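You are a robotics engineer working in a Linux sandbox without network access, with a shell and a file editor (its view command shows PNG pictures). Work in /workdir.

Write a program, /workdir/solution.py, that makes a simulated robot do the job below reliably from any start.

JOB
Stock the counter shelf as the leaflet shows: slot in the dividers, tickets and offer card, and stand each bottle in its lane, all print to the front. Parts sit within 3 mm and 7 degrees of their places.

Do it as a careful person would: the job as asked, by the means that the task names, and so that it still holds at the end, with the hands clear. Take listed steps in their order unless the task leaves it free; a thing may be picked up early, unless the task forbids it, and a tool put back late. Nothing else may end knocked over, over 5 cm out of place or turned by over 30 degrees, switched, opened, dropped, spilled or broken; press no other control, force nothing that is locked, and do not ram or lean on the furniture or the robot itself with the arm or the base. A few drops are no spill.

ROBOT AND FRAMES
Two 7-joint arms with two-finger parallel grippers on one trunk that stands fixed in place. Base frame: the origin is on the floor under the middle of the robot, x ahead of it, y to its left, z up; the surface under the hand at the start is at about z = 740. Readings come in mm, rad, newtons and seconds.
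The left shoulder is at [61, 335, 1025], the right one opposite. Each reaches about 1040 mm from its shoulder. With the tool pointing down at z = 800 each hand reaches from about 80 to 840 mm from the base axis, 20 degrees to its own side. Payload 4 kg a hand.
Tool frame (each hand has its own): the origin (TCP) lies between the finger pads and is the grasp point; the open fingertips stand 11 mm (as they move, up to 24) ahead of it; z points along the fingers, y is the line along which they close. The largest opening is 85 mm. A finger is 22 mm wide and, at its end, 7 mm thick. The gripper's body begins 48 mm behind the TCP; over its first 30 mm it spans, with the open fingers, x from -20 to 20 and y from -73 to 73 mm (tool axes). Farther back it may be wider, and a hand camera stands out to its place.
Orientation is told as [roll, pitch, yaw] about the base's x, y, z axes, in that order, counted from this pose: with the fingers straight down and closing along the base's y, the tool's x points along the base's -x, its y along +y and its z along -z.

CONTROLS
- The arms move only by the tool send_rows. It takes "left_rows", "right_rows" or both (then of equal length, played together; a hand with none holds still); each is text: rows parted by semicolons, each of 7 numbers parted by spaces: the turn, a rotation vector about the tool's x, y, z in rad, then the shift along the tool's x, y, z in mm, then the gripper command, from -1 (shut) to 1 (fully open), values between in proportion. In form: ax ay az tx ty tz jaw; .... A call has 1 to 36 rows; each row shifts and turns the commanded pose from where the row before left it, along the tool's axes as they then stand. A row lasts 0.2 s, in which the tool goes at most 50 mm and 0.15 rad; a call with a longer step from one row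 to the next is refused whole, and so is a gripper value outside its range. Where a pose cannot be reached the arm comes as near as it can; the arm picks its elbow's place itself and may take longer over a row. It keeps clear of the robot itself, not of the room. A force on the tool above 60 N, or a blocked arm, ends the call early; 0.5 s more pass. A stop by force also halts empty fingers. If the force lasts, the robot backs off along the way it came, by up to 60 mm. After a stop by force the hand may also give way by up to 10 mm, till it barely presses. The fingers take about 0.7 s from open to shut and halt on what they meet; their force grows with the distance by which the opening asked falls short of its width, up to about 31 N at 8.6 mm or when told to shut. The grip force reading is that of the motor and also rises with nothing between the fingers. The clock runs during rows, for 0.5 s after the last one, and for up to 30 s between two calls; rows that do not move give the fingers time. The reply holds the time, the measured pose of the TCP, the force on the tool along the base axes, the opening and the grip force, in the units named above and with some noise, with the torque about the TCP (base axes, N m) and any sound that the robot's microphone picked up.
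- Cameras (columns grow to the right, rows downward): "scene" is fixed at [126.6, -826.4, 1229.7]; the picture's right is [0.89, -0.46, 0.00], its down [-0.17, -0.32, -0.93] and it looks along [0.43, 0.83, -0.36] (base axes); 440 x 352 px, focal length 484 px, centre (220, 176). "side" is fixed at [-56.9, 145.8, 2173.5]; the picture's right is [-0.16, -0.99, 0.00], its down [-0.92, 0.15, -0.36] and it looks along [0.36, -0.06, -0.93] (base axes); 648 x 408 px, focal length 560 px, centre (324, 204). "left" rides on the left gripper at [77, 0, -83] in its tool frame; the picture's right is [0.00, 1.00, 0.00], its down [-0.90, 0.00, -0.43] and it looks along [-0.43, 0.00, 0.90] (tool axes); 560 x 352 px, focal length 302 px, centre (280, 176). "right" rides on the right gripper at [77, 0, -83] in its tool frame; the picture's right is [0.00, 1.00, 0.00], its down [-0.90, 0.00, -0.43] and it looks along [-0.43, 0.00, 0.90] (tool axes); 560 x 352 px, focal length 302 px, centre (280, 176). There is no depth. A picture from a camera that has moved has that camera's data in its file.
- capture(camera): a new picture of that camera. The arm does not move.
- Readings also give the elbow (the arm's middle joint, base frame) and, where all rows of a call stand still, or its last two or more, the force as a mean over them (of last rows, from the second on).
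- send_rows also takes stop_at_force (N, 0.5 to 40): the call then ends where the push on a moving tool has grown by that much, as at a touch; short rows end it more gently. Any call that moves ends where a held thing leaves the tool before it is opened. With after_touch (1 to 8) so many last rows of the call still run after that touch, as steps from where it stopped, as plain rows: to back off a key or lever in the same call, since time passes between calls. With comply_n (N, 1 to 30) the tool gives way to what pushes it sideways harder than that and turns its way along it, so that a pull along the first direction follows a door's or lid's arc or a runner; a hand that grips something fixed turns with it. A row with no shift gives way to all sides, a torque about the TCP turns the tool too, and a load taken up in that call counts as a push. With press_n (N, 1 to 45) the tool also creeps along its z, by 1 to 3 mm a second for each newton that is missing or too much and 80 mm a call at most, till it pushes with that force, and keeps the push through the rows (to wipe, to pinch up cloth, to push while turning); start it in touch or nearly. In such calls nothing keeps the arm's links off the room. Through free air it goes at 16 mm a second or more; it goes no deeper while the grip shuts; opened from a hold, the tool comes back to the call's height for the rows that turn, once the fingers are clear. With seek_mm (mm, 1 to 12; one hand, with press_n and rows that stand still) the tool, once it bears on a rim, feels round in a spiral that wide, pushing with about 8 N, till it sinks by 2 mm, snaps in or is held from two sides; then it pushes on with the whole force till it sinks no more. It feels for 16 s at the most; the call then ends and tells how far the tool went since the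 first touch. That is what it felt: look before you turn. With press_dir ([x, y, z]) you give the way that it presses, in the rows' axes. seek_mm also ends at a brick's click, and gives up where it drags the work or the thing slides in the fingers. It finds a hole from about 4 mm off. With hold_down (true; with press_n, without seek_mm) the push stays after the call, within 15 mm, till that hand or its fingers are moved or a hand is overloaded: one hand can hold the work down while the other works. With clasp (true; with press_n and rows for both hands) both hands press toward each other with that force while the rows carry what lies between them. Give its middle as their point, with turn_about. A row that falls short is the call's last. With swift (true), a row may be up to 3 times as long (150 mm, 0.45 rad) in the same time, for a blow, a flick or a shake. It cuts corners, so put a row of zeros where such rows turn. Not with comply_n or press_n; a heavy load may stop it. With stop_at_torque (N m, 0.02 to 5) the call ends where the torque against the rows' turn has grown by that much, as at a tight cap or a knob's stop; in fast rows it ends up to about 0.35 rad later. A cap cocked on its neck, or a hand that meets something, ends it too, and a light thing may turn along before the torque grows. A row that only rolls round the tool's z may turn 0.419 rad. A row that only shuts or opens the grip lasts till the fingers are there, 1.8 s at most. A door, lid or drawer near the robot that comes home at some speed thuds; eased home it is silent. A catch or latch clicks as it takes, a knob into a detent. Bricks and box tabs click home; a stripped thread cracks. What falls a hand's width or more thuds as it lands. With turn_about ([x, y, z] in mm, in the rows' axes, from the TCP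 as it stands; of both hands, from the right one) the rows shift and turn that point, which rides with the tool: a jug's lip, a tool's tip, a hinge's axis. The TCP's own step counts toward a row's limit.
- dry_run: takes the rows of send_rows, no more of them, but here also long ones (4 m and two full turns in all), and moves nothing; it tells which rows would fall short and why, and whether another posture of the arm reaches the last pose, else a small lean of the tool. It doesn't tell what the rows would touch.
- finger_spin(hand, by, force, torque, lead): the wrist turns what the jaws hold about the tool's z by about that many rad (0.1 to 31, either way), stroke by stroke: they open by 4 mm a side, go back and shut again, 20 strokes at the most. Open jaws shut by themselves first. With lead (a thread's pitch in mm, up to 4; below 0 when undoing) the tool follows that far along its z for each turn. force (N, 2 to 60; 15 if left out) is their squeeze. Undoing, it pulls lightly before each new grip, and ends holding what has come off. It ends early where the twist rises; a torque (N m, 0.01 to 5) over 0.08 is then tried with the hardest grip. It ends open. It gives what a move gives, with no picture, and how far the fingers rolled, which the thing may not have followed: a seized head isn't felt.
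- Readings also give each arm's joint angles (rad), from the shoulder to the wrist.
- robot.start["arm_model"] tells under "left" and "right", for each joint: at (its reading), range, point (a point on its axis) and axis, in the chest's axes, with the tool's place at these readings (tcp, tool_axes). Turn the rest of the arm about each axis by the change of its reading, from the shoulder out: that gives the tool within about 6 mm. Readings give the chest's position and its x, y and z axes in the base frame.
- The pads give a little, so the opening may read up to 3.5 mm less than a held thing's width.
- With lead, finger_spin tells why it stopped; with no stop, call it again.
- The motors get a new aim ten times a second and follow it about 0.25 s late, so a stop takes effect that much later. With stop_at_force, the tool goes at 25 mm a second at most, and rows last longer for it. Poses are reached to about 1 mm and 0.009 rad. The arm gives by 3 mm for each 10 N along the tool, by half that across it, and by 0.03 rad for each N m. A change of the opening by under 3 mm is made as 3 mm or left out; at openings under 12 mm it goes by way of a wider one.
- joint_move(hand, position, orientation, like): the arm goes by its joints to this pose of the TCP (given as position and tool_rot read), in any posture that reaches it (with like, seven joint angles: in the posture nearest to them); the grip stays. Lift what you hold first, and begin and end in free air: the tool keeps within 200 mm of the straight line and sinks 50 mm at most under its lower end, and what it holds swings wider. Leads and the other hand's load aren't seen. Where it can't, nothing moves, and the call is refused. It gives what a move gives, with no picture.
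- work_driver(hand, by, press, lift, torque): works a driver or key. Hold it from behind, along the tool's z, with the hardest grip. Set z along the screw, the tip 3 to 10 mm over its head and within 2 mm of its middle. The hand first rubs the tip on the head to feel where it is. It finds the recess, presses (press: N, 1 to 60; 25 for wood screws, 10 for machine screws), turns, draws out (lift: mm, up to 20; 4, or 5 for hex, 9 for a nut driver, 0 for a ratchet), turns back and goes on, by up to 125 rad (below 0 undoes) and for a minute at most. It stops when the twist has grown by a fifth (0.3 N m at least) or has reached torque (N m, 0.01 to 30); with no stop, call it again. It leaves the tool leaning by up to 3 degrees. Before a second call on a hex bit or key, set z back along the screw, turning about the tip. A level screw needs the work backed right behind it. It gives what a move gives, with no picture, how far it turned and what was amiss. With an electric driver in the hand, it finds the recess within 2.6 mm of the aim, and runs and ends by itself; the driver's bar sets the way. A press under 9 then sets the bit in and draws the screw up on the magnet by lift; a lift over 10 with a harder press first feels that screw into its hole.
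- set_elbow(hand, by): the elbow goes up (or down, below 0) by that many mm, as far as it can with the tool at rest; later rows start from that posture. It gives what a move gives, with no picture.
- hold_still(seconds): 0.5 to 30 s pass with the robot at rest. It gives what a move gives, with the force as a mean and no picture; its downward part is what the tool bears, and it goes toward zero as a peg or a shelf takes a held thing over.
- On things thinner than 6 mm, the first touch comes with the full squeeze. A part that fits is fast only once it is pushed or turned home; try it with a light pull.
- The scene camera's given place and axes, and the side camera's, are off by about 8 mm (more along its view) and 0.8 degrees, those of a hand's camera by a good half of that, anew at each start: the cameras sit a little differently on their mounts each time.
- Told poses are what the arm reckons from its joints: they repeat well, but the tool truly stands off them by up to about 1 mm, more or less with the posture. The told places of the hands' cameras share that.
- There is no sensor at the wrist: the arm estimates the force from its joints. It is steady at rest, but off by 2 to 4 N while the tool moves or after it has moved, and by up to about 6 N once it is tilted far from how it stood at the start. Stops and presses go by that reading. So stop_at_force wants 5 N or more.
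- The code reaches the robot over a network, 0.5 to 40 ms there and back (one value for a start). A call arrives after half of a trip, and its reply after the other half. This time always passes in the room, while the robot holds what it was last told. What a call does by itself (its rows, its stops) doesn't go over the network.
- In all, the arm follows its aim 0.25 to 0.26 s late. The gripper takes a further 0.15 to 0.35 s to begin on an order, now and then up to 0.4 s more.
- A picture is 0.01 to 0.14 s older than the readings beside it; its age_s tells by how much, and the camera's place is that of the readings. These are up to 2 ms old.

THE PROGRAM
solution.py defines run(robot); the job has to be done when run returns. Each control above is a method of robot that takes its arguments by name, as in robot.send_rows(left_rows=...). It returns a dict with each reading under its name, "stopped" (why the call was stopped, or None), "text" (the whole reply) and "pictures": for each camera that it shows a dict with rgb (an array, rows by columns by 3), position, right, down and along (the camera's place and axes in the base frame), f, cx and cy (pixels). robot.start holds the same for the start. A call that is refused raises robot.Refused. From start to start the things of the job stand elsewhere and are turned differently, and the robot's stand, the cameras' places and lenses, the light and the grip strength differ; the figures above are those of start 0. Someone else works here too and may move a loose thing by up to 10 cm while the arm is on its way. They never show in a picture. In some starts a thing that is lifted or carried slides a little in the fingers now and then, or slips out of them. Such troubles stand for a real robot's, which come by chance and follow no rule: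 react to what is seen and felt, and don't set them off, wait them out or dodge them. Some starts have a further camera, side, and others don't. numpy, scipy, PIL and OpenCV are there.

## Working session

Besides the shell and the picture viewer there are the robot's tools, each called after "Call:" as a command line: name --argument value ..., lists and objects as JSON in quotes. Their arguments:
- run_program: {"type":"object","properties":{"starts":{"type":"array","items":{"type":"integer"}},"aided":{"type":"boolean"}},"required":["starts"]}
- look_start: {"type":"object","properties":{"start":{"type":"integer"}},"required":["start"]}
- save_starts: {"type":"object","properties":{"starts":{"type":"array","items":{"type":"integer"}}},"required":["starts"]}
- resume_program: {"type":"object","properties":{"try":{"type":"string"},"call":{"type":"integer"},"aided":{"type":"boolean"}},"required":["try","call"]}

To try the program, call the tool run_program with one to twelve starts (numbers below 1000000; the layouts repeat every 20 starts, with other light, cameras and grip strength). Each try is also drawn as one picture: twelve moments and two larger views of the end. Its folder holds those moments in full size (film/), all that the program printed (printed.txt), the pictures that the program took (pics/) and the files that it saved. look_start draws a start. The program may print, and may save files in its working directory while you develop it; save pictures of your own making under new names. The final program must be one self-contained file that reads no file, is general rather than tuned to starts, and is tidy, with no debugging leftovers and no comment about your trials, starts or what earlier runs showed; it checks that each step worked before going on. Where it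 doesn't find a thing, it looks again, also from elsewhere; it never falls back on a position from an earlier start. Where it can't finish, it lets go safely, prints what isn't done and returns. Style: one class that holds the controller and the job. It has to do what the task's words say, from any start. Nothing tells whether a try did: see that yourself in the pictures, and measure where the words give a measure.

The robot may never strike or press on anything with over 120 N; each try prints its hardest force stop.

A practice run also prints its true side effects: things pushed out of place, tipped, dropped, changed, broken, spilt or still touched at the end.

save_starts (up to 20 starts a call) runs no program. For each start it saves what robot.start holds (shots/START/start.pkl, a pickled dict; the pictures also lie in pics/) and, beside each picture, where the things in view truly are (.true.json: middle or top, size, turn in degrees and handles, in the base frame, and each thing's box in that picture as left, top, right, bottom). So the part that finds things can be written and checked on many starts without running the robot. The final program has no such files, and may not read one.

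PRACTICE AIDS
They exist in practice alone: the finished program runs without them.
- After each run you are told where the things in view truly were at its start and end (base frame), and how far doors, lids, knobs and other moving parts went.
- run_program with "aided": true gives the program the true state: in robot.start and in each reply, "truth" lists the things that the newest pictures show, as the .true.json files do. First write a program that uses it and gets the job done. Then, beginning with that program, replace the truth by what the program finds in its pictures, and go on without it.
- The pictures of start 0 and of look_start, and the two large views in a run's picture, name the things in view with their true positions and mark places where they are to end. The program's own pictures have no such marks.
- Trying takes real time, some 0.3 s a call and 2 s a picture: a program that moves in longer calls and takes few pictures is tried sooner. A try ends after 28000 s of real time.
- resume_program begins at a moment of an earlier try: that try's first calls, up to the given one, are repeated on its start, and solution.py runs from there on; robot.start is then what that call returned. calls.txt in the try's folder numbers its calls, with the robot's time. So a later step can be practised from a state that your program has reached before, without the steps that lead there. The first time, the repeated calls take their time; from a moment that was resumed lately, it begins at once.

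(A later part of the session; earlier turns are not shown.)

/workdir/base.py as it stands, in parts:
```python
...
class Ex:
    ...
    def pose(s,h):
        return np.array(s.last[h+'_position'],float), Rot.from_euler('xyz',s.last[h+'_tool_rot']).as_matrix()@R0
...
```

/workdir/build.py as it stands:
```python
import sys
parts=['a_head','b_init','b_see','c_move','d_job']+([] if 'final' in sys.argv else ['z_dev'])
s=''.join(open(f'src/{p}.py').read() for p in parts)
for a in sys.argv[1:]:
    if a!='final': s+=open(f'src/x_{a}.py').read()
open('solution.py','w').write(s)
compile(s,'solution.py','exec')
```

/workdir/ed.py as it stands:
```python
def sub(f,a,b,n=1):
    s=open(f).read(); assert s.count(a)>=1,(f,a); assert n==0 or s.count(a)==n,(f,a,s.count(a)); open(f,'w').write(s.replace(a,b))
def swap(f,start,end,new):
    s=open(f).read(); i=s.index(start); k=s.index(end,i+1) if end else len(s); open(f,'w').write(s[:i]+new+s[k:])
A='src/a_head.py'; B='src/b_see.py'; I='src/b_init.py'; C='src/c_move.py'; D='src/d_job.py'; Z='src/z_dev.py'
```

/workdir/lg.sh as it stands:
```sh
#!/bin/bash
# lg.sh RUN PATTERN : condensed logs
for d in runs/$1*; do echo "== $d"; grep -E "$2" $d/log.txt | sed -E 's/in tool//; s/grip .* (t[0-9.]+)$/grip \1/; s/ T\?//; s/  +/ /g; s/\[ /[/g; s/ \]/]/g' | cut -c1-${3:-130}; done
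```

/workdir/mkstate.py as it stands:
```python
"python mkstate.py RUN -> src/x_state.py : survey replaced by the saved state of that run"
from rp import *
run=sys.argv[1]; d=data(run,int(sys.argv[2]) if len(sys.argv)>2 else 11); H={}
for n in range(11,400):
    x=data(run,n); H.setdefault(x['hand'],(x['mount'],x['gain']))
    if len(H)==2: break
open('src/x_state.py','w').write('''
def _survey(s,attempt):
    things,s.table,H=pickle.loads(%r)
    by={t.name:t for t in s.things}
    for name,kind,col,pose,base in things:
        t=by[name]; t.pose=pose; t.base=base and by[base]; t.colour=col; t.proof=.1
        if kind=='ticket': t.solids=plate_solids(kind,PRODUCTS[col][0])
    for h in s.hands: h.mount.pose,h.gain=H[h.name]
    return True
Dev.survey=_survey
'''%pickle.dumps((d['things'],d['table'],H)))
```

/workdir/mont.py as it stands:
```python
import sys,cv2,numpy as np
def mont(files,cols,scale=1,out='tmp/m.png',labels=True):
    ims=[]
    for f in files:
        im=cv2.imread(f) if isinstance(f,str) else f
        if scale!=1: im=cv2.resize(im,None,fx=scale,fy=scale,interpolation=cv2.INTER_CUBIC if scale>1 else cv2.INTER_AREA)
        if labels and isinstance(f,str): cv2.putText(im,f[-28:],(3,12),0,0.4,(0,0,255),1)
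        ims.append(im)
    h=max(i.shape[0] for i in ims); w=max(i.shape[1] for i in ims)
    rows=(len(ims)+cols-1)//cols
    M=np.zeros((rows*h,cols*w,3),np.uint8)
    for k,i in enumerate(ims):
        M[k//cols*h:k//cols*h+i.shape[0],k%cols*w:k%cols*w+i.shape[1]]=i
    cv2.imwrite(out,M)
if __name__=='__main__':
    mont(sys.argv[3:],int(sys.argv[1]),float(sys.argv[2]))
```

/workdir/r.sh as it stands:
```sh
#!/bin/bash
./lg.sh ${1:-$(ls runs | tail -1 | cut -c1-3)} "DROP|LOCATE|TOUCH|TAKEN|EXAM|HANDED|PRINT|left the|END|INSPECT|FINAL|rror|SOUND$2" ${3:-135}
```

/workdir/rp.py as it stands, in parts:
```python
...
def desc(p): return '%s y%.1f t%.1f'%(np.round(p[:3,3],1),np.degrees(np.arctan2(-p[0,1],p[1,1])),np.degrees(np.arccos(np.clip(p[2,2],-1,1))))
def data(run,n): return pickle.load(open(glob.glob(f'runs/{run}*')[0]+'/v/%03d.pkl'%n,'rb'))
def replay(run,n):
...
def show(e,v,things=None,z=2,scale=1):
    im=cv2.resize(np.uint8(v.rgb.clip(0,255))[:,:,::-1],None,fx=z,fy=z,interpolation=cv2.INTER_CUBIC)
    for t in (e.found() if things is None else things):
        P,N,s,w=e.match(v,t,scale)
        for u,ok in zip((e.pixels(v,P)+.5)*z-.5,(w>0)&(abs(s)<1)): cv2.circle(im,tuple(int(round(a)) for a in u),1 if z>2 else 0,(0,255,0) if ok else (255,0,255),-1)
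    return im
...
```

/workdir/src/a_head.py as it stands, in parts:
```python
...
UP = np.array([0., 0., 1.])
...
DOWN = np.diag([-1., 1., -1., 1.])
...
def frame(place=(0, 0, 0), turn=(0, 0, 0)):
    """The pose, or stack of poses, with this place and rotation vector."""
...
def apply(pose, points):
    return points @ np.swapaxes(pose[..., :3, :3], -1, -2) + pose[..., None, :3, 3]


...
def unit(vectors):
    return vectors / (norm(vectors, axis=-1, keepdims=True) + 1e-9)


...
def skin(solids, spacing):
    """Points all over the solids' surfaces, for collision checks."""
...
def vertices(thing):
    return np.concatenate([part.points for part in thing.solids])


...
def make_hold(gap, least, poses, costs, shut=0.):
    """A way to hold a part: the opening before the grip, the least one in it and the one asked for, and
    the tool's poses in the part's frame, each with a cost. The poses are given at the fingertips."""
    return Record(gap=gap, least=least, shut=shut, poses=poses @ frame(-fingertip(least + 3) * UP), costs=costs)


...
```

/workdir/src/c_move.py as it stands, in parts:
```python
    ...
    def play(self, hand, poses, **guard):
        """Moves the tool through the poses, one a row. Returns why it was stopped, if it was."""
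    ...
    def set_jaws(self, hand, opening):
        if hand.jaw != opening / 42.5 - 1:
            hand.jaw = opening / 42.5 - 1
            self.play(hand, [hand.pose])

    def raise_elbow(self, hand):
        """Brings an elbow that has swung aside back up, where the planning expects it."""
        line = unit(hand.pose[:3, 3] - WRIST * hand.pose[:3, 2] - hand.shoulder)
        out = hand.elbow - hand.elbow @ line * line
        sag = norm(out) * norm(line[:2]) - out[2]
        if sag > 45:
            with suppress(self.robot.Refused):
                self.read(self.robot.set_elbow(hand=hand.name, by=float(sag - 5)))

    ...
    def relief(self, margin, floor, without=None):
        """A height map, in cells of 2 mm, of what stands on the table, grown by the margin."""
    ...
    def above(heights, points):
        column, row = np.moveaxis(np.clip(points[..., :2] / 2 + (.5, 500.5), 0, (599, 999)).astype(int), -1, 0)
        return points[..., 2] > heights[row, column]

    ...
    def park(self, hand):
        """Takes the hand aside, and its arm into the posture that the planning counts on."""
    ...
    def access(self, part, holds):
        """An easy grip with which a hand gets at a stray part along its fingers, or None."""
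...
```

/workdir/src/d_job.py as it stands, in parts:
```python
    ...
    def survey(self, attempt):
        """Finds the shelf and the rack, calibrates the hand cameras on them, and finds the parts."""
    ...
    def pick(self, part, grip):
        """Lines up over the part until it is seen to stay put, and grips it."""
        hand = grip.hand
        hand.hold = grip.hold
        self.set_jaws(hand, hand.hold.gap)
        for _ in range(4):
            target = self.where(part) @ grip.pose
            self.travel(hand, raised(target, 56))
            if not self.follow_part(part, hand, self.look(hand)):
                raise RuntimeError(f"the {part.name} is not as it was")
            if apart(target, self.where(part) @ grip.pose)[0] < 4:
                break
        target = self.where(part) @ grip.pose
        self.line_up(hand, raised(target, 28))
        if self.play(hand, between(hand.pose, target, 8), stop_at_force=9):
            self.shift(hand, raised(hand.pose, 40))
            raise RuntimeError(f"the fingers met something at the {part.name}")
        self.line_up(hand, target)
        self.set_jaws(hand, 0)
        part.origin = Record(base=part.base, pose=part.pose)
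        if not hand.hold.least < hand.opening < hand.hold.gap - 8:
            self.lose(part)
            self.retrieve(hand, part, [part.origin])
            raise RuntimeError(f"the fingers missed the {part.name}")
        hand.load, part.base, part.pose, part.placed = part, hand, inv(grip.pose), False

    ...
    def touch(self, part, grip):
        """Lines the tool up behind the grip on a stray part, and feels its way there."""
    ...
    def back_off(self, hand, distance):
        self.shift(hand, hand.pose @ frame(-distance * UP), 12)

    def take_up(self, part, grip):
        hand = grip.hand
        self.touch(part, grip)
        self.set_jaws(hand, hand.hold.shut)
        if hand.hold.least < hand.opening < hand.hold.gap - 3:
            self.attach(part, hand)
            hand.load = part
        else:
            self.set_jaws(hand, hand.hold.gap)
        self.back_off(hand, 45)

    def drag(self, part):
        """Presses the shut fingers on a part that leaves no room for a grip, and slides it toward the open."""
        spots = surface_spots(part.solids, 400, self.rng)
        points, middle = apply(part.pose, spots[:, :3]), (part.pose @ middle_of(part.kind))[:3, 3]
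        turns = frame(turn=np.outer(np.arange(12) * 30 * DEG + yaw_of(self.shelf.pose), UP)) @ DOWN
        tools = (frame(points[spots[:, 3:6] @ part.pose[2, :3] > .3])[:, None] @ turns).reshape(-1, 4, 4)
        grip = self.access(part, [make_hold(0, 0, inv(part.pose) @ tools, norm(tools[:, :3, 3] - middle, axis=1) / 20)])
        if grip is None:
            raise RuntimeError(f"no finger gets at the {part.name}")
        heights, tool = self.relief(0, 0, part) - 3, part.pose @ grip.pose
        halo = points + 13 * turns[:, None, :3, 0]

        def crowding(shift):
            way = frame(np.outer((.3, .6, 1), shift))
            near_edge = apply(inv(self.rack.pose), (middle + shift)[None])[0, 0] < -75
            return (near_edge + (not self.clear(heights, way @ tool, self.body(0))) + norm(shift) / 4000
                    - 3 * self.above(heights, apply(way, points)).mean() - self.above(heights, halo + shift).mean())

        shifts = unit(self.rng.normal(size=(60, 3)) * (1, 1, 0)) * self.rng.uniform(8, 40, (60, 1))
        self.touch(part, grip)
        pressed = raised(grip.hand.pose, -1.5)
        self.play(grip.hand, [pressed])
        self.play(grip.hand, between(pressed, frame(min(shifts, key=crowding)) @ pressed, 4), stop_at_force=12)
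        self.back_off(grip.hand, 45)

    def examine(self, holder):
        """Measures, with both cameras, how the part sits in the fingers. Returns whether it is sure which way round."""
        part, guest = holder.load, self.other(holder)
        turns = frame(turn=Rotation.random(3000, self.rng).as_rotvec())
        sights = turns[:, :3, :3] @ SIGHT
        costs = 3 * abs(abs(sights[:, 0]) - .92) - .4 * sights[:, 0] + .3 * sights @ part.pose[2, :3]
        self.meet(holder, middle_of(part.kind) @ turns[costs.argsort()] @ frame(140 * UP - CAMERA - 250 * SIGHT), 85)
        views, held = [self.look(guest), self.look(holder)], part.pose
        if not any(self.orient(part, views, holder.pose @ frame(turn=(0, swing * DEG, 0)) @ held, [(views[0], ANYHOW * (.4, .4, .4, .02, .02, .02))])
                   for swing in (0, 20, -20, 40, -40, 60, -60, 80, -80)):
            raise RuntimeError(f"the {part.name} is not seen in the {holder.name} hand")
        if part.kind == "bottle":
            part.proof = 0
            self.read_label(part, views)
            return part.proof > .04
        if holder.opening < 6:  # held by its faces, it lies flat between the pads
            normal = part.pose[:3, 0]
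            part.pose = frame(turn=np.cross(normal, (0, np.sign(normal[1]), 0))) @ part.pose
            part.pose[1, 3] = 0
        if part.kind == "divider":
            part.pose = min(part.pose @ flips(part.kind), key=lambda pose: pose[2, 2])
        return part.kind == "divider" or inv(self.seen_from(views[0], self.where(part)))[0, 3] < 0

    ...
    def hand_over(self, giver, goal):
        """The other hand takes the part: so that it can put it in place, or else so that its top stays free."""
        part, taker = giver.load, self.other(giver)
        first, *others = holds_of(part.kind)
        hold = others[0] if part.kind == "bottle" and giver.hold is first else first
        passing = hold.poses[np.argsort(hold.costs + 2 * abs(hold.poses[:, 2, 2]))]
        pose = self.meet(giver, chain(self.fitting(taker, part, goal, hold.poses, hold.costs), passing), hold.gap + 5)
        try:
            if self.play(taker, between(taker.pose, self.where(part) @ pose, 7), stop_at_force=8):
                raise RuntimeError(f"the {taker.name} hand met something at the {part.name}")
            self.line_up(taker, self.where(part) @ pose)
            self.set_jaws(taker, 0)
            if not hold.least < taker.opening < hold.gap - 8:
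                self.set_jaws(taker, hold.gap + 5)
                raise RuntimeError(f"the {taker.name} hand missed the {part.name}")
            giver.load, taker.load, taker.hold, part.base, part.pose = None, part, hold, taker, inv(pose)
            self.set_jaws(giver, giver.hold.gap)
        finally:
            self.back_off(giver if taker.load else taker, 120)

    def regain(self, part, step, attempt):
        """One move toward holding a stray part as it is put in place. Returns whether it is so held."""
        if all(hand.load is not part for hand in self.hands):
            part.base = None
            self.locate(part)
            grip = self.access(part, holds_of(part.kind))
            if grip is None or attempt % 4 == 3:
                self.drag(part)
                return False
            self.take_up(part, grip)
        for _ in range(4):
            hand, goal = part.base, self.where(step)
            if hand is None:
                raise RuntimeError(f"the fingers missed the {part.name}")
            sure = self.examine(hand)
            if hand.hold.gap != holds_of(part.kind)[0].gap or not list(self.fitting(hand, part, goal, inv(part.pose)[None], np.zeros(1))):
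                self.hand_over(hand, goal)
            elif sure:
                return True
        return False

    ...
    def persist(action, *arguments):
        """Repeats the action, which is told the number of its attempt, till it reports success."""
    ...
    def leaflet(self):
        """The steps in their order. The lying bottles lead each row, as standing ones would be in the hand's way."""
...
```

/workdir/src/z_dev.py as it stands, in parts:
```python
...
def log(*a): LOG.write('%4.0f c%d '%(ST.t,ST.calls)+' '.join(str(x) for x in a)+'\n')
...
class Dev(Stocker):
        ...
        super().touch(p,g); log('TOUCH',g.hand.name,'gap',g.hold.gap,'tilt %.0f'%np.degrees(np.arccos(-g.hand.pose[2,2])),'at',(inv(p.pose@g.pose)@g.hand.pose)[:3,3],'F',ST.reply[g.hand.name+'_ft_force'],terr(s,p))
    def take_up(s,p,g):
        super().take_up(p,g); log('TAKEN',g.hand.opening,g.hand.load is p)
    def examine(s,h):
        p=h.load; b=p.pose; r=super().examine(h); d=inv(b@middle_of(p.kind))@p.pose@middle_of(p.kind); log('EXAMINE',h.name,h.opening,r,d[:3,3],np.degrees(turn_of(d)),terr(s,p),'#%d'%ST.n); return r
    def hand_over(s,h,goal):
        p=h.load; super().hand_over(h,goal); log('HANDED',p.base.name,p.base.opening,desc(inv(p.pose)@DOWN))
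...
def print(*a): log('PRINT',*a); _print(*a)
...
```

```bash
cd /workdir && cat > /tmp/e.py <<'EOF'
from ed import *
sub(C,'''    def raise_elbow(''','''    def close(self, hand):
        """Shuts the fingers. Returns whether they halt on something of the width that is expected."""
        self.set_jaws(hand, hand.hold.shut)
        return 0 < hand.opening - hand.hold.least < 9

    def raise_elbow(''')
sub(D,'''        self.set_jaws(hand, 0)
        part.origin = Record(base=part.base, pose=part.pose)
        if not hand.hold.least < hand.opening < hand.hold.gap - 8:''','''        part.origin = Record(base=part.base, pose=part.pose)
        if not self.close(hand):''')
sub(D,'''        self.set_jaws(hand, hand.hold.shut)
        if hand.hold.least < hand.opening < hand.hold.gap - 3:''','''        if self.close(hand):''')
sub(D,'''            self.set_jaws(taker, 0)
            if not hold.least < taker.opening < hold.gap - 8:''','''            taker.hold = hold
            if not self.close(taker):''')
sub(D,'giver.load, taker.load, taker.hold, part.base, part.pose = None, part, hold, taker, inv(pose)','giver.load, taker.load, part.base, part.pose = None, part, taker, inv(pose)')
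sub(Z,'''    def take_up(s,p,g):
        super().take_up(p,g); log('TAKEN',g.hand.opening,g.hand.load is p)
''','''    def take_up(s,p,g):
        super().take_up(p,g); log('TAKEN',ST.w,g.hand.opening,g.hand.load is p)
    def close(s,h):
        r=super().close(h); ST.w=(h.opening,ST.reply[h.name+'_gripper_force']); return r
''')
EOF
python /tmp/e.py 2>&1 || PYTHONPATH=. python /tmp/e.py; python build.py state exp2
```

```text
(no output)
```

Call:
resume_program --try "021_start35" --call 111 --aided true

```text
start 35: the program ran to its end; ended at 388 s after 74 calls; force stops 0; side effects: none; picture: runs/025_start35/film.png
truly, at the start (base frame, mm): counter shelf middle [502.0, 32.0, 827.0], turned -96.0 degrees; shelf divider middle [302.0, 166.0, 776.0], turned -95.0 degrees; shelf divider middle [339.0, 163.0, 776.0], turned -95.0 degrees; shelf divider middle [293.0, 64.0, 776.0], turned -95.0 degrees; shelf divider middle [331.0, 61.0, 776.0], turned -95.0 degrees; shelf ticket middle [317.0, -120.0, 768.0], turned -95.0 degrees; shelf ticket middle [285.0, -37.0, 768.0], turned -95.0 degrees; shelf ticket middle [358.0, -83.0, 768.0], turned -95.0 degrees; shelf ticket middle [279.0, -117.0, 768.0], turned -95.0 degrees; shelf ticket middle [323.0, -40.0, 768.0], turned -95.0 degrees; special offer card middle [373.0, 109.0, 787.0], turned -95.0 degrees; small toilet gel bottle middle [331.0, -263.0, 819.0], turned 175.0 degrees; small toilet gel bottle middle [410.0, -360.0, 819.0], turned 102.0 degrees; small floor cleaner bottle middle [326.0, -349.0, 819.0], turned -23.0 degrees; small floor cleaner bottle middle [517.0, -287.0, 819.0], turned 73.0 degrees; small dish liquid bottle middle [431.0, -274.0, 819.0], turned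 -6.0 degrees
truly, at the end (base frame, mm): counter shelf middle [502.0, 32.0, 827.0], turned -96.0 degrees; shelf divider middle [302.0, 166.0, 776.0], turned -95.0 degrees; shelf divider middle [513.0, 133.0, 776.0], turned -6.0 degrees; shelf divider middle [294.0, 64.0, 776.0], turned -95.0 degrees; shelf divider middle [505.0, 65.0, 776.0], turned -6.0 degrees; shelf ticket middle [317.0, -120.0, 768.0], turned -95.0 degrees; shelf ticket middle [286.0, -37.0, 768.0], turned -95.0 degrees; shelf ticket middle [358.0, -83.0, 768.0], turned -95.0 degrees; shelf ticket middle [279.0, -117.0, 768.0], turned -95.0 degrees; shelf ticket middle [323.0, -40.0, 768.0], turned -95.0 degrees; special offer card middle [373.0, 109.0, 787.0], turned -95.0 degrees; small toilet gel bottle middle [331.0, -263.0, 819.0], turned 175.0 degrees; small toilet gel bottle middle [410.0, -360.0, 819.0], turned 102.0 degrees; small floor cleaner bottle middle [326.0, -349.0, 819.0], turned -23.0 degrees; small floor cleaner bottle middle [517.0, -287.0, 819.0], turned 73.0 degrees; small dish liquid bottle middle [431.0, -274.0, 819.0], turned -6.0 degrees
```

```bash
cd /workdir && ./r.sh
```

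```text
== runs/025_start35
 243 c8 TOUCH left gap 85.0 tilt 9 at [-0.1 -0.8 0.4] F [2.9, 0.3, 2.9] Terr [0.3 -0.9 0.6] -0 tt81
 246 c10 TAKEN (84.4, 19.5) 84.4 True
 270 c18 EXAMINE left 84.4 True [-1.6 0.5 0.6] [-0.8 -1.7 -1.4] Terr [1.1 1.3 1.8] -1 tt141 #3
 313 c35 HANDED right 2.9 [-0. 14.1 15.8] y-90.0 t15.0
 329 c45 EXAMINE right 2.9 True [-0. -1. -0.7] [0.9 0. -0.] Terr [-1. -0.1 0.1] -0 tt127 #5
 378 c68 INSPECT divider 3 True [0. 0.3 -0.] [-0. 0.1 -0.] Terr [-0.2 -0.3 0.4] -0 tt180 real 290 cpu 3
 388 c74 FINAL d0.7 d1.1 d? d? t? t? t? t? t? b? b? b? b? b? b? b? b? b? b? c?
 388 c74 END real 301
```

```bash
cd /workdir && cat rp.py && grep -nE "look#(2[1-7]) |DROP|SHOT|COLL" runs/020_start30/log.txt | cut -c1-130 | head -14; cat t22.py | head -20
```

```text
"replay harness: e,v=replay(run,n)"
import pickle,time,sys,glob
exec(compile(''.join(open(f'src/{p}.py').read() for p in ['a_head','b_init','b_see','c_move','d_job']),'src','exec'))
from mont import mont
np.set_printoptions(precision=2,suppress=True,linewidth=170)
def desc(p): return '%s y%.1f t%.1f'%(np.round(p[:3,3],1),np.degrees(np.arctan2(-p[0,1],p[1,1])),np.degrees(np.arccos(np.clip(p[2,2],-1,1))))
def data(run,n): return pickle.load(open(glob.glob(f'runs/{run}*')[0]+'/v/%03d.pkl'%n,'rb'))
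def replay(run,n):
    class R: start=pickle.load(open('shots/11/start.pkl','rb')); Refused=KeyError
    e=Stocker(R()); d=data(run,n); e.table=d['table']; e.by={t.name:t for t in e.things+e.hands}
    for name,kind,col,pose,base in d['things']:
        if kind=='ticket' and col:
            t=e.by[name]=e.by[name[name.index('ticket'):]]; t.name=name; t.colour=col; t.solids=plate_solids(kind,PRODUCTS[col][0])
    for name,kind,col,pose,base in d['things']:
        t=e.by[name]; t.pose=pose; t.base=base and e.by[base]
        if base in SIDES: t.base.load=t
    return e,view(e,run,n)
def view(e,run,n,cal=None):
    d=data(run,n); c=data(run,cal) if cal else d; h=e.by[d['hand']]; h.pose=d['tool']; h.opening=d['opening']; h.mount.pose=c['mount']; h.gain=c['gain']; e.truth=d['truth']; e.hand=h
    v=Record(pose=d['pose'],mount=h.mount,f=d['f'],centre=d['centre'],rgb=np.float32(d['rgb'])*h.gain); v.hidden=e.cover(v,hand_solids(round(h.opening)),h.pose,9); v.nearness=v.usual=np.zeros(v.rgb.shape[:2],np.float32); return v
def show(e,v,things=None,z=2,scale=1):
    im=cv2.resize(np.uint8(v.rgb.clip(0,255))[:,:,::-1],None,fx=z,fy=z,interpolation=cv2.INTER_CUBIC)
    for t in (e.found() if things is None else things):
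        P,N,s,w=e.match(v,t,scale)
        for u,ok in zip((e.pixels(v,P)+.5)*z-.5,(w>0)&(abs(s)<1)): cv2.circle(im,tuple(int(round(a)) for a in u),1 if z>2 else 0,(0,255,0) if ok else (255,0,255),-1)
    return im
def pics(run,ns,cols=2,z=1): mont([cv2.putText(cv2.resize(data(run,n)['rgb'][:,:,::-1],None,fx=z,fy=z),str(n),(4,16),0,.6,(0,0,255)) for n in ns],cols,1,'tmp/m.png')
101: 110 c50 DROP divider 1 6 [324.6 149.1 981.7] y99.3 t179.6
129: 209 c110  look#21 right [504.5  18.8 852.7] y6.2 t11.1 w 2.9 q567 [1.1 1.2 1.7] model 2.2 s0.39
134: 227 c120  look#22 right [467.3  90.5 955.4] y-82.9 t17.0 w 14.8 q567 [0.8 1.5 0.3] model 0.5 s0.41
139: 231 c123  look#23 right [285.7 147.4 854.8] y-81.0 t11.3 w 14.8 q567 [0.7 1.4 0.1] model 0.3 s0.22
143: 244 c131 DROP divider 0 22 [486.3 -26.4 977. ] y-4.2 t168.8
145: 249 c136  look#24 right [447.  -24.2 954.9] y-16.8 t0.2 w 85.0 q567 [0.8 1.4 1.5] model 2.0 s0.26
146: 254 c139  look#25 right [510.   22.5 954.8] y-91.3 t0.3 w 85.0 q567 [0.6 1.4 0.5] model 0.7 s0.37
147: 258 c142  look#26 right [571.5 -27.7 955.4] y-166.7 t0.3 w 85.0 q567 [ 0.4  1.4 -0.6] model -0.4 s0.47
151: 272 c148  look#27 left [ 367.4 -131.3  844.4] y99.0 t0.1 w 15.6 q567 [0.3 1.  0.2] model -0.2 s0.08
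155: 286 c158 DROP ticket 3 14 [403.6  65.3 966.3] y96.8 t180.0
167: 324 c183 DROP ticket 0 17 [432.3 114.5 966.3] y95.8 t180.0
193: 405 c237 DROP ticket 1 3 [357.7 -52.1 892.2] y99.1 t179.8
223: 464 c271 DROP ticket 2 9 [ 375.4 -117.   968. ] y98.4 t168.8
234: 500 c295 DROP card 0 11 [ 471.8   83.1 1002.9] y97.6 t179.8
from t21 import *
want=sys.argv[1:]; ims=[]
for run,n,e,p,views,pt in samples(['020']):
    if '%s/%d'%(run[-2:],n) not in want: continue
    s=e.search
    def search(*a):
        r=s(*a); print(' scores',np.round(r[1]*100))
        for q in r[0][:5]: p.pose=q; print('   ',desc(q),terr(e,p))
        p.pose=None; return r
    e.search=search
    m=e.measure
    def measure(*a,**k):
        r=m(*a,**k); print('   fit %.0f'%r,terr(e,p)); return r
    e.measure=measure
    print(run,n,p.name,p.colour,pt,[(x['centre'],x['tilt']) for x in e.truth if p.kind in x['name'] and x['tilt']>3])
    ok=e.pinpoint(p,views,pt)
    for v in views: ims.append(crop(e,v,p,45) if ok else cv2.resize(show(e,v,[],z=1),(270,270)))
mont(ims,3,1,'tmp/m.png')
```

```bash
cd /workdir && cat > /tmp/e.py <<'EOF'
from ed import *
swap(D,'    def drag(self','    def examine(','''    def nudge(self, part):
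        """Sets the shut fingers beside a part that leaves no room for a grip, pushes on a corner and swings that outward."""
        points = apply(part.pose, vertices(part))
        corners = np.c_[cv2.boxPoints(cv2.minAreaRect(np.float32(points[:, :2]))), np.full(4, points[:, 2].min() + .5)]
        tools = []
        for k, way, roll, overlap in product(range(4), (1, 3), (-np.pi / 2, np.pi / 2), (8, 14, 22)):
            inward, along = (unit(corners[k - step] - corners[k]) for step in (way, 4 - way))
            tools.append(frame(corners[k] - 11 * inward + (overlap - 11) * along, (np.arctan2(*inward[1::-1]) + roll) * UP) @ DOWN)
        grip = self.access(part, [make_hold(0, 0, inv(part.pose) @ tools, self.rng.random(len(tools)) + np.arange(len(tools)) % 3)])
        if grip is None:
            raise RuntimeError(f"no finger gets at the {part.name}")
        hand = grip.hand
        self.touch(part, grip)
        signs = np.sign(apply(inv(hand.pose), corners).mean(0)) * (-1, 1, 0)
        for path in ([(0, by, 0) for by in range(2, 16, 2)], [(by, 1 + by ** 2 / 170, 0) for by in range(0, 26, 2)]):
            self.play(hand, hand.pose @ frame(path * signs - .2 * UP), stop_at_force=10)
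        self.back_off(hand, 45)

''')
sub(D,'''            if grip is None or attempt % 4 == 3:
                self.drag(part)''','''            if grip is None or attempt % 4 == 3:
                self.nudge(part)''')
EOF
PYTHONPATH=. python /tmp/e.py; python mkstate.py 020_start30 24
cat > src/x_exp2.py <<'EOF'

def work(s):
    s.survey(0); L,R=s.hands; L.parked=True; p=[t for t in s.things if t.name=='divider 0'][0]; step=s.leaflet()[2]
    for t in s.things: t.placed=t.kind=='divider' and t is not p
    log([(t.name,t.base and t.base.name,t.pose is not None and t.pose[:3,3]) for t in s.things if t.kind=='divider'])
    s.lost_at=np.array([490,-26.]); p.pose=p.base=None
    s.persist(s.advance,step); s.park(L); s.park(R)
Dev.work=work
EOF
python - <<'EOF'
from rp import *
print([(n,b,p is not None and p[:3,3]) for n,k,c,p,b in data('020_start30',24)['things'] if k=='divider'])
EOF
```

```text
[('divider 0', None, False), ('divider 1', None, False), ('divider 2', 'shelf', array([  0.12, -34.08,  54.  ])), ('divider 3', 'shelf', array([-0.78, 34.11, 54.  ]))]
```

```bash
cd /workdir && sed -i 's/step=s.leaflet()\[2\]/step=s.leaflet()[3]/' src/x_exp2.py && python build.py state exp2
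```

```text
(no output)
```

Call:
resume_program --try "020_start30" --call 136 --aided true

```text
start 30: the program ran to its end; ended at 919 s after 315 calls; force stops 0; side effects: none; picture: runs/026_start30/film.png
truly, at the start (base frame, mm): counter shelf middle [506.0, 52.0, 827.0], turned -84.0 degrees; shelf divider middle [287.0, 143.0, 776.0], turned -81.0 degrees; shelf divider middle [324.0, 149.0, 776.0], turned -81.0 degrees; shelf divider middle [302.0, 42.0, 776.0], turned -81.0 degrees; shelf divider middle [340.0, 48.0, 776.0], turned -81.0 degrees; shelf ticket middle [368.0, -132.0, 768.0], turned -81.0 degrees; shelf ticket middle [318.0, -58.0, 768.0], turned -81.0 degrees; shelf ticket middle [399.0, -86.0, 768.0], turned -81.0 degrees; shelf ticket middle [330.0, -137.0, 768.0], turned -81.0 degrees; shelf ticket middle [356.0, -53.0, 768.0], turned -81.0 degrees; special offer card middle [370.0, 104.0, 787.0], turned -81.0 degrees; small toilet gel bottle middle [419.0, -270.0, 819.0], turned -59.0 degrees; small toilet gel bottle middle [521.0, -348.0, 819.0], turned 121.0 degrees; small floor cleaner bottle middle [432.0, -350.0, 819.0], turned -26.0 degrees; small floor cleaner bottle middle [586.0, -237.0, 819.0], turned -114.0 degrees; small dish liquid bottle middle [503.0, -253.0, 819.0], turned 51.0 degrees
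truly, at the end (base frame, mm): counter shelf middle [500.0, 53.0, 827.0], turned -86.0 degrees; shelf divider middle [502.0, -26.0, 750.0], turned -82.0 degrees; shelf divider middle [343.0, 152.0, 778.0], turned -81.0 degrees; shelf divider middle [503.0, 20.0, 776.0], turned 4.0 degrees; shelf divider middle [497.0, 87.0, 776.0], turned 4.0 degrees; shelf ticket middle [368.0, -132.0, 768.0], turned -81.0 degrees; shelf ticket middle [318.0, -58.0, 768.0], turned -81.0 degrees; shelf ticket middle [399.0, -86.0, 768.0], turned -81.0 degrees; shelf ticket middle [330.0, -137.0, 768.0], turned -81.0 degrees; shelf ticket middle [356.0, -53.0, 768.0], turned -81.0 degrees; special offer card middle [371.0, 104.0, 787.0], turned -81.0 degrees; small toilet gel bottle middle [419.0, -270.0, 819.0], turned -59.0 degrees; small toilet gel bottle middle [521.0, -348.0, 819.0], turned 121.0 degrees; small floor cleaner bottle middle [432.0, -350.0, 819.0], turned -26.0 degrees; small floor cleaner bottle middle [586.0, -237.0, 819.0], turned -114.0 degrees; small dish liquid bottle middle [503.0, -253.0, 819.0], turned 51.0 degrees
solution.py", line 1573, in work
    s.persist(s.advance,step); s.park(L); s.park(R)
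    ~~~~~~~~~^^^^^^^^^^^^^^^^
  File "solution.py", line 1404, in persist
    if action(*arguments, attempt):
       ~~~~~~^^^^^^^^^^^^^^^^^^^^^
  File "solution.py", line 1386, in advance
    self.persist(self.regain, part, step)
    ~~~~~~~~~~~~^^^^^^^^^^^^^^^^^^^^^^^^^
  File "solution.py", line 1408, in persist
    raise TimeoutError("there were too many setbacks")
TimeoutError: there were too many setbacks
```

```bash
cd /workdir && ./r.sh "" "|stopped"
```

```text
== runs/026_start30
 279 c19 LOCATE divider 0 None [523.6 -25. 749.8] y5.6 t90.7 slope 1 Terr [-0.3 0.3 1.] 1 tt90 #6
 312 c31 TOUCH left gap 0 tilt 0 at [0. -0.4 1.6] F [-0.2, -0.8, 3.0] Terr [-1.5 -0.3 -0.] 1 tt90
 315 c32 stopped: stopped in row 7 (left hand): the force on the tool changed by as much as w [0.0, 85.2] [[533.1, -70.0, 772.0]]
 318 c33 stopped: stopped in row 12 (left hand): the force on the tool changed by as much as [0.0, 85.2] [[547.0, -68.4, 771.9]]
 367 c57 LOCATE divider 0 None [495.8 -33.2 750.] y-164.6 t89.6 slope 1 Terr [0.2 0.6 0.9] -180 tt90 #13
 385 c65 TOUCH right gap 0 tilt 0 at [0.1 0. 1.9] F [1.4, 1.6, 4.0] Terr [0.2 1.1 0.4] -180 tt90
 390 c67 stopped: stopped in row 13 (right hand): the force on the tool changed by as much as [0.0, 0.0] [[482.1, -76.4, 772.8]]
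 429 c88 LOCATE divider 0 None [527.7 -26.1 750.] y0.7 t90.0 slope 0 Terr [0.7 0.6 1.] -0 tt90 #20
 449 c96 TOUCH right gap 0 tilt 0 at [-0.3 0.4 2.3] F [0.2, -1.9, 3.7] Terr [0.4 0.7 0.3] -0 tt90
 453 c98 stopped: stopped in row 8 (right hand): the force on the tool changed by as much as [0.0, 0.0] [[541.4, -70.1, 772.0]]
 495 c119 LOCATE divider 0 None [492.5 -29. 749.9] y8.6 t89.7 slope 0 Terr [0.3 -0.3 0.8] 1 tt90 #27
 514 c125 TOUCH right gap 0 tilt 0 at [-0.1 -0.6 2.1] F [1.0, -0.2, 4.4] Terr [0.3 0.1 0.2] 1 tt90
 519 c127 stopped: stopped in row 13 (right hand): the force on the tool changed by as much as [0.0, 0.0] [[478.1, -74.5, 772.5]]
 563 c149 LOCATE divider 0 None [522.2 -28.5 749.7] y176.2 t90.4 slope 0 Terr [0.3 0.7 0.9] -180 tt90 #34
 582 c157 TOUCH right gap 0 tilt 0 at [0.4 0. 1.8] F [1.4, 0.3, 1.6] Terr [0.2 1.1 0.1] -180 tt90
 586 c159 stopped: stopped in row 8 (right hand): the force on the tool changed by as much as [0.0, 0.0] [[537.8, -70.4, 772.1]]
 628 c180 LOCATE divider 0 None [484.8 -27.8 749.7] y6.7 t90.4 slope 0 Terr [-0.4 0.3 0.8] -0 tt90 #41
 653 c187 TOUCH right gap 0 tilt 0 at [0.2 0.8 1.5] F [0.1, -0.4, 2.8] Terr [-0.9 -0. 0.2] -0 tt90
 656 c188 stopped: stopped in row 7 (right hand): the force on the tool changed by as much as [0.0, 0.0] [[538.3, -68.8, 771.9]]
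 657 c189 stopped: stopped in row 5 (right hand): the force on the tool changed by as much as [0.0, 0.0] [[538.4, -68.9, 772.3]]
 696 c210 LOCATE divider 0 None [520.2 -23.2 750.1] y-173.2 t90.0 slope 0 Terr [0.3 0.6 1.1] 180 tt90 #48
 716 c218 TOUCH right gap 0 tilt 0 at [-0.3 -0.5 1.1] F [-0.7, -0.6, 4.0] Terr [0.1 0.7 0.1] 180 tt90
 718 c219 stopped: stopped in row 7 (right hand): the force on the tool changed by as much as [0.0, 0.0] [[538.3, -68.7, 772.0]]
 719 c220 stopped: stopped in row 4 (right hand): the force on the tool changed by as much as [0.0, 0.0] [[538.4, -68.7, 772.2]]
 762 c242 LOCATE divider 0 None [484.1 -27.6 750.2] y6.6 t90.0 slope 0 Terr [-0. 0.4 1.2] 1 tt90 #55
 781 c250 TOUCH right gap 0 tilt 0 at [0. 0.4 2.4] F [1.4, -1.2, 0.6] Terr [-0.2 0.6 0.2] 1 tt90
 783 c251 stopped: stopped in row 7 (right hand): the force on the tool changed by as much as [0.0, 0.0] [[538.4, -68.8, 772.1]]
 784 c252 stopped: stopped in row 5 (right hand): the force on the tool changed by as much as [0.0, 0.0] [[538.5, -68.9, 772.2]]
 825 c273 LOCATE divider 0 None [483.9 -27.6 750.] y-173.1 t90.2 slope 0 Terr [-0.2 0.6 1.1] 180 tt90 #62
 843 c279 TOUCH right gap 0 tilt 0 at [-0.3 -0.1 2.] F [0.5, -2.7, 1.2] Terr [-0.5 0.6 0.2] 180 tt90
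 846 c281 stopped: stopped in row 5 (right hand): the force on the tool changed by as much as [0.0, 0.0] [[538.2, -68.5, 772.0]]
 889 c303 LOCATE divider 0 None [519.8 -23.7 749.6] y7.3 t90.4 slope 0 Terr [-0.1 0.1 0.7] 0 tt90 #69
 908 c311 stopped: stopped in row 18 (right hand): the force on the tool changed by as much as [0.0, 0.0] [[539.1, -74.0, 773.6]]
 913 c312 TOUCH right gap 0 tilt 0 at [-0.5 -0.5 1.5] F [-1.6, 0.1, 4.9] Terr [-0.2 0.4 -0.1] 0 tt90
 916 c313 stopped: stopped in row 7 (right hand): the force on the tool changed by as much as [0.0, 0.0] [[538.1, -68.7, 772.0]]
 917 c314 stopped: stopped in row 5 (right hand): the force on the tool changed by as much as [0.0, 0.0] [[538.4, -68.8, 772.4]]
 raise TimeoutError("there were too many setbacks")
TimeoutError: there were too many setbacks
 919 c315 END real 1482
```

```bash
cd /workdir && cat > /tmp/e.py <<'EOF'
from ed import *
swap(D,'    def nudge(self','    def examine(','''    def nudge(self, part):
        """Sets the shut fingers beside a part that leaves no room for a grip, pushes on a corner and swings that into the open."""
        points, heights, tools, costs = apply(part.pose, skin(part.solids, 5)), self.relief(0, 0, part) - 3, [], []
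        corners = np.c_[cv2.boxPoints(cv2.minAreaRect(np.float32(points[:, :2]))), np.full(4, points[:, 2].min() + .5)]
        points = points[self.above(self.relief(4, 0, part) - 5, points)]

        def room(way):
            return next((by for by in range(0, 40, 2) if not self.above(heights, points + by * way).all()), 40)

        for k, way, roll, overlap in product(range(4), (1, 3), (-np.pi / 2, np.pi / 2), (9, 15, 22)):
            inward, along = (unit(corners[k - step] - corners[k]) for step in (way, 4 - way))
            tools.append(frame(corners[k] - 11 * inward + (overlap - 11) * along, (np.arctan2(*inward[1::-1]) + roll) * UP) @ DOWN)
            costs.append(overlap / 20 - room(-along) / 10 + 2 * self.rng.random())
        grip = self.access(part, [make_hold(0, 0, inv(part.pose) @ tools, np.array(costs))])
        if grip is None:
            raise RuntimeError(f"no finger gets at the {part.name}")
        hand = grip.hand
        self.touch(part, grip)
        signs = np.sign(apply(inv(hand.pose), corners).mean(0)) * (-1, 1, 0)
        swing = [(by, .3 + by ** 2 / 170, 0) for by in np.linspace(0, room(signs[0] * hand.pose[:3, 0]) / 2, 10)]
        for path in ([(0, by, 0) for by in np.arange(2, 15, 1.5)], swing, [(0, -6, 0)]):
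            self.play(hand, hand.pose @ frame(path * signs), stop_at_force=7)
        self.back_off(hand, 45)

''')
EOF
PYTHONPATH=. python /tmp/e.py; sed -i 's/    s.persist(s.advance,step); s.park(L); s.park(R)/    n=[0]; loc=s.locate\n    def locate(p):\n        n[0]+=1\n        if n[0]>4: raise TimeoutError\n        loc(p)\n    s.locate=locate\n    with suppress(TimeoutError): s.persist(s.advance,step)/' src/x_exp2.py; python build.py state exp2
```

```text
(no output)
```

Call:
resume_program --try "020_start30" --call 136 --aided true

```text
start 30: the program ran to its end; ended at 519 s after 129 calls; force stops 0; side effects: none; picture: runs/027_start30/film.png
truly, at the start (base frame, mm): counter shelf middle [506.0, 52.0, 827.0], turned -84.0 degrees; shelf divider middle [287.0, 143.0, 776.0], turned -81.0 degrees; shelf divider middle [324.0, 149.0, 776.0], turned -81.0 degrees; shelf divider middle [302.0, 42.0, 776.0], turned -81.0 degrees; shelf divider middle [340.0, 48.0, 776.0], turned -81.0 degrees; shelf ticket middle [368.0, -132.0, 768.0], turned -81.0 degrees; shelf ticket middle [318.0, -58.0, 768.0], turned -81.0 degrees; shelf ticket middle [399.0, -86.0, 768.0], turned -81.0 degrees; shelf ticket middle [330.0, -137.0, 768.0], turned -81.0 degrees; shelf ticket middle [356.0, -53.0, 768.0], turned -81.0 degrees; special offer card middle [370.0, 104.0, 787.0], turned -81.0 degrees; small toilet gel bottle middle [419.0, -270.0, 819.0], turned -59.0 degrees; small toilet gel bottle middle [521.0, -348.0, 819.0], turned 121.0 degrees; small floor cleaner bottle middle [432.0, -350.0, 819.0], turned -26.0 degrees; small floor cleaner bottle middle [586.0, -237.0, 819.0], turned -114.0 degrees; small dish liquid bottle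 middle [503.0, -253.0, 819.0], turned 51.0 degrees
truly, at the end (base frame, mm): counter shelf middle [506.0, 53.0, 827.0], turned -84.0 degrees; shelf divider middle [510.0, -26.0, 749.0], turned -80.0 degrees; shelf divider middle [343.0, 152.0, 778.0], turned -81.0 degrees; shelf divider middle [509.0, 19.0, 776.0], turned 6.0 degrees; shelf divider middle [502.0, 86.0, 776.0], turned 6.0 degrees; shelf ticket middle [368.0, -132.0, 768.0], turned -81.0 degrees; shelf ticket middle [318.0, -58.0, 768.0], turned -81.0 degrees; shelf ticket middle [399.0, -86.0, 768.0], turned -81.0 degrees; shelf ticket middle [330.0, -137.0, 768.0], turned -81.0 degrees; shelf ticket middle [356.0, -53.0, 768.0], turned -81.0 degrees; special offer card middle [371.0, 104.0, 787.0], turned -81.0 degrees; small toilet gel bottle middle [419.0, -270.0, 819.0], turned -59.0 degrees; small toilet gel bottle middle [521.0, -348.0, 819.0], turned 121.0 degrees; small floor cleaner bottle middle [432.0, -350.0, 819.0], turned -26.0 degrees; small floor cleaner bottle middle [586.0, -237.0, 819.0], turned -114.0 degrees; small dish liquid bottle middle [503.0, -253.0, 819.0], turned 51.0 degrees
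```

```bash
cd /workdir && ./r.sh "" "|stopped" | sed 's/the force on the tool changed by as much as//'
```

```text
== runs/027_start30
 279 c19 LOCATE divider 0 None [487.8 -28.5 750.3] y5.4 t89.1 slope 1 Terr [-0.3 0.2 1.] 0 tt90 #6
 300 c27 TOUCH right gap 0 tilt 1 at [-0.1 -0.2 1.5] F [1.5, 0.7, 3.4] Terr [-0.5 0.7 -0.] 0 tt90
 302 c28 stopped: stopped in row 8 (right hand):  [85.2, 0.0] [[533.3, -70.3, 772.0]]
 348 c51 LOCATE divider 0 None [527.3 -23.1 749.7] y-168.6 t90.6 slope 1 Terr [0.7 0.3 -0.1] -180 tt90 #13
 368 c59 TOUCH right gap 0 tilt 0 at [-0.2 0.1 1.9] F [-0.3, -1.3, 3.3] Terr [0.8 0.9 0.2] -180 tt90
 370 c60 stopped: stopped in row 9 (right hand):  [85.2, 0.0] [[494.8, -74.9, 771.9]]
 416 c83 LOCATE divider 0 None [492.7 -26.6 750.] y-176.7 t89.7 slope 0 Terr [-0.3 0.4 0.9] -180 tt90 #20
 434 c89 TOUCH right gap 0 tilt 0 at [0.4 -0.4 2.1] F [1.0, -0.2, 3.5] Terr [-0.3 0.9 0.3] -180 tt90
 437 c90 stopped: stopped in row 9 (right hand):  [85.2, 0.0] [[497.7, -74.2, 772.0]]
 484 c114 LOCATE divider 0 None [491.1 -26.9 750.1] y-178.8 t89.7 slope 0 Terr [0.1 0.4 1.] -180 tt90 #27
 511 c123 TOUCH right gap 0 tilt 0 at [-0.4 0.4 1.8] F [2.1, 0.1, 2.6] Terr [-0.4 0.1 1.3] -180 tt90
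 514 c124 stopped: stopped in row 9 (right hand):  [85.2, 0.0] [[534.4, -70.9, 772.3]]
 519 c129 FINAL d? d1.1 d0.5 d? t? t? t? t? t? b? b? b? b? b? b? b? b? b? b? c?
 519 c129 END real 587
```

```bash
cd /workdir && python - <<'EOF'
from rp import *
ims=[]
for n in (7,14,21,28):
    e,v=replay('027_start30',n); p=e.by['divider 0']
    print(n,desc(p.pose),desc(e.hand.pose@DOWN),[ (x['centre'],x['yaw'],x['tilt']) for x in e.truth if 'divider' in x['name'] and x['tilt']>50])
    ims.append(show(e,v,[p],z=1))
mont(ims,2,1,'tmp/m.png')
EOF
sed -n 160,170p runs/027_start30/calls.txt | cut -c1-200; grep -n "" runs/027_start30/calls.txt | sed -n 27,33p | cut -c1-220
```

```text
7 [487.8 -28.5 750.3] y5.4 t89.1 [534.2 -77.8 818. ] y-174.9 t0.1 [([506.0, -27.0, 749.0], -85.0, 90)]
14 [527.3 -23.1 749.7] y-168.6 t90.6 [496.7 -83.3 818.7] y-169.0 t0.2 [([509.0, -27.0, 750.0], -79.0, 90)]
21 [492.7 -26.6 750. ] y-176.7 t89.7 [496.  -79.8 819.1] y-176.5 t0.2 [([511.0, -26.0, 749.0], -87.0, 90)]
28 [491.1 -26.9 750.1] y-178.8 t89.7 [534.2 -80.1 819. ] y1.2 t0.3 [([509.0, -27.0, 749.0], -89.0, 90)]
160 293.6 s send_rows
161 294.5 s send_rows
162 295.5 s send_rows
163 299.6 s send_rows
164 301.7 s send_rows
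165 304.2 s send_rows
166 305.0 s send_rows
167 307.0 s send_rows
168 308.7 s send_rows
169 308.8 s dry_run
170 316.5 s send_rows
27:27 44.7 s send_rows
28:28 44.7 s capture
29:29 44.7 s dry_run
30:30 50.5 s send_rows
31:31 50.5 s capture
32:32 50.6 s dry_run
33:33 54.7 s send_rows
```

View /workdir/tmp/m.png

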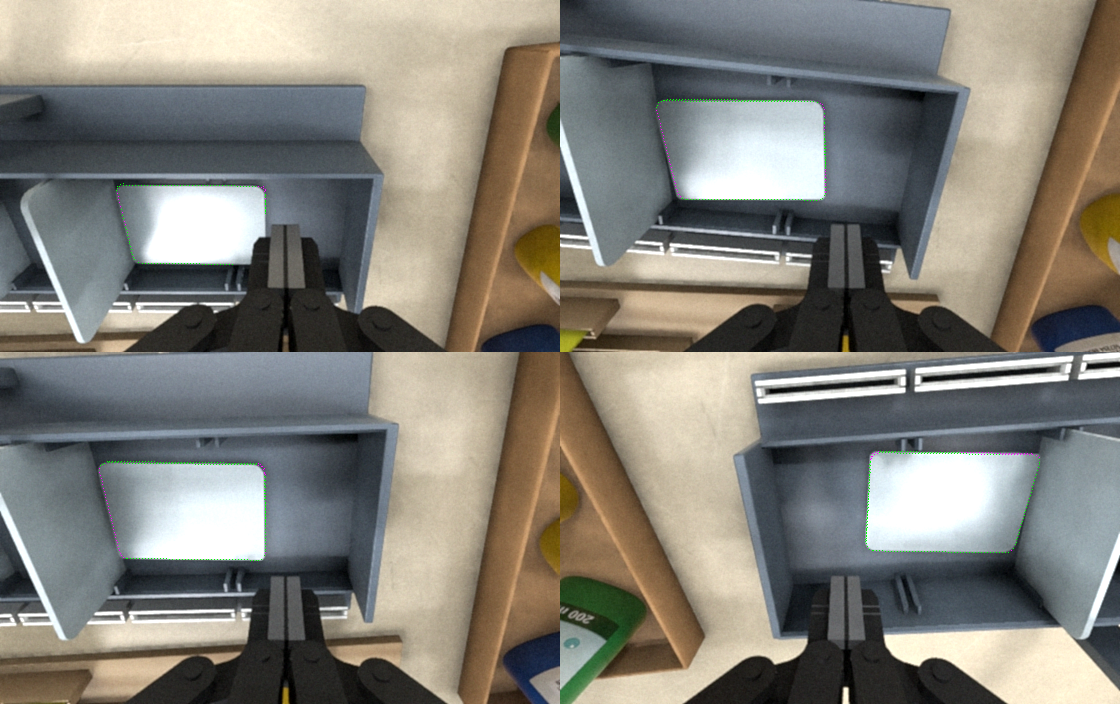

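```bash
cd /workdir && for f in runs/*/log.txt; do grep -E "left the|lost its" $f | grep -v PRINT | sed -E "s#^#$(dirname $f | cut -c6-) #; s/stopped: stopped//; s/the held thing left the tool[^[]*//" | cut -c1-130; done | head -30
```

```text
011_start23  409 c228    in row 6 (right hand): 
011_start23 RuntimeError: the right hand was  in row 6 (right hand): 
013_start21  230 c104    in row 6 (left hand): [0.0, 85.3] [[627.6, -49.6, 944.2]]
015_start23  167 c82    in row 27 (right hand): [14.7, 0.0] [[498.4, -3.3, 991.1]]
015_start23  720 c316    in row 18 (right hand): [14.7, 0.0] [[533.4, -56.0, 1014.2]]
015_start23 1541 c684    in row 14 (right hand): [14.7, 0.0] [[324.2, 73.9, 989.4]]
017_start24  318 c177    in row 6 (right hand): [15.0, 0.0] [[352.6, 161.5, 909.0]]
017_start24  399 c219    in row 6 (left hand): [0.0, 15.0] [[475.5, 184.1, 896.9]]
017_start26 1152 c591    in row 13 (left hand): [0.0, 14.9] [[567.5, -26.7, 913.6]]
020_start33  434 c259    in row 6 (left hand): [0.0, 85.2] [[356.6, -51.2, 895.6]]
```

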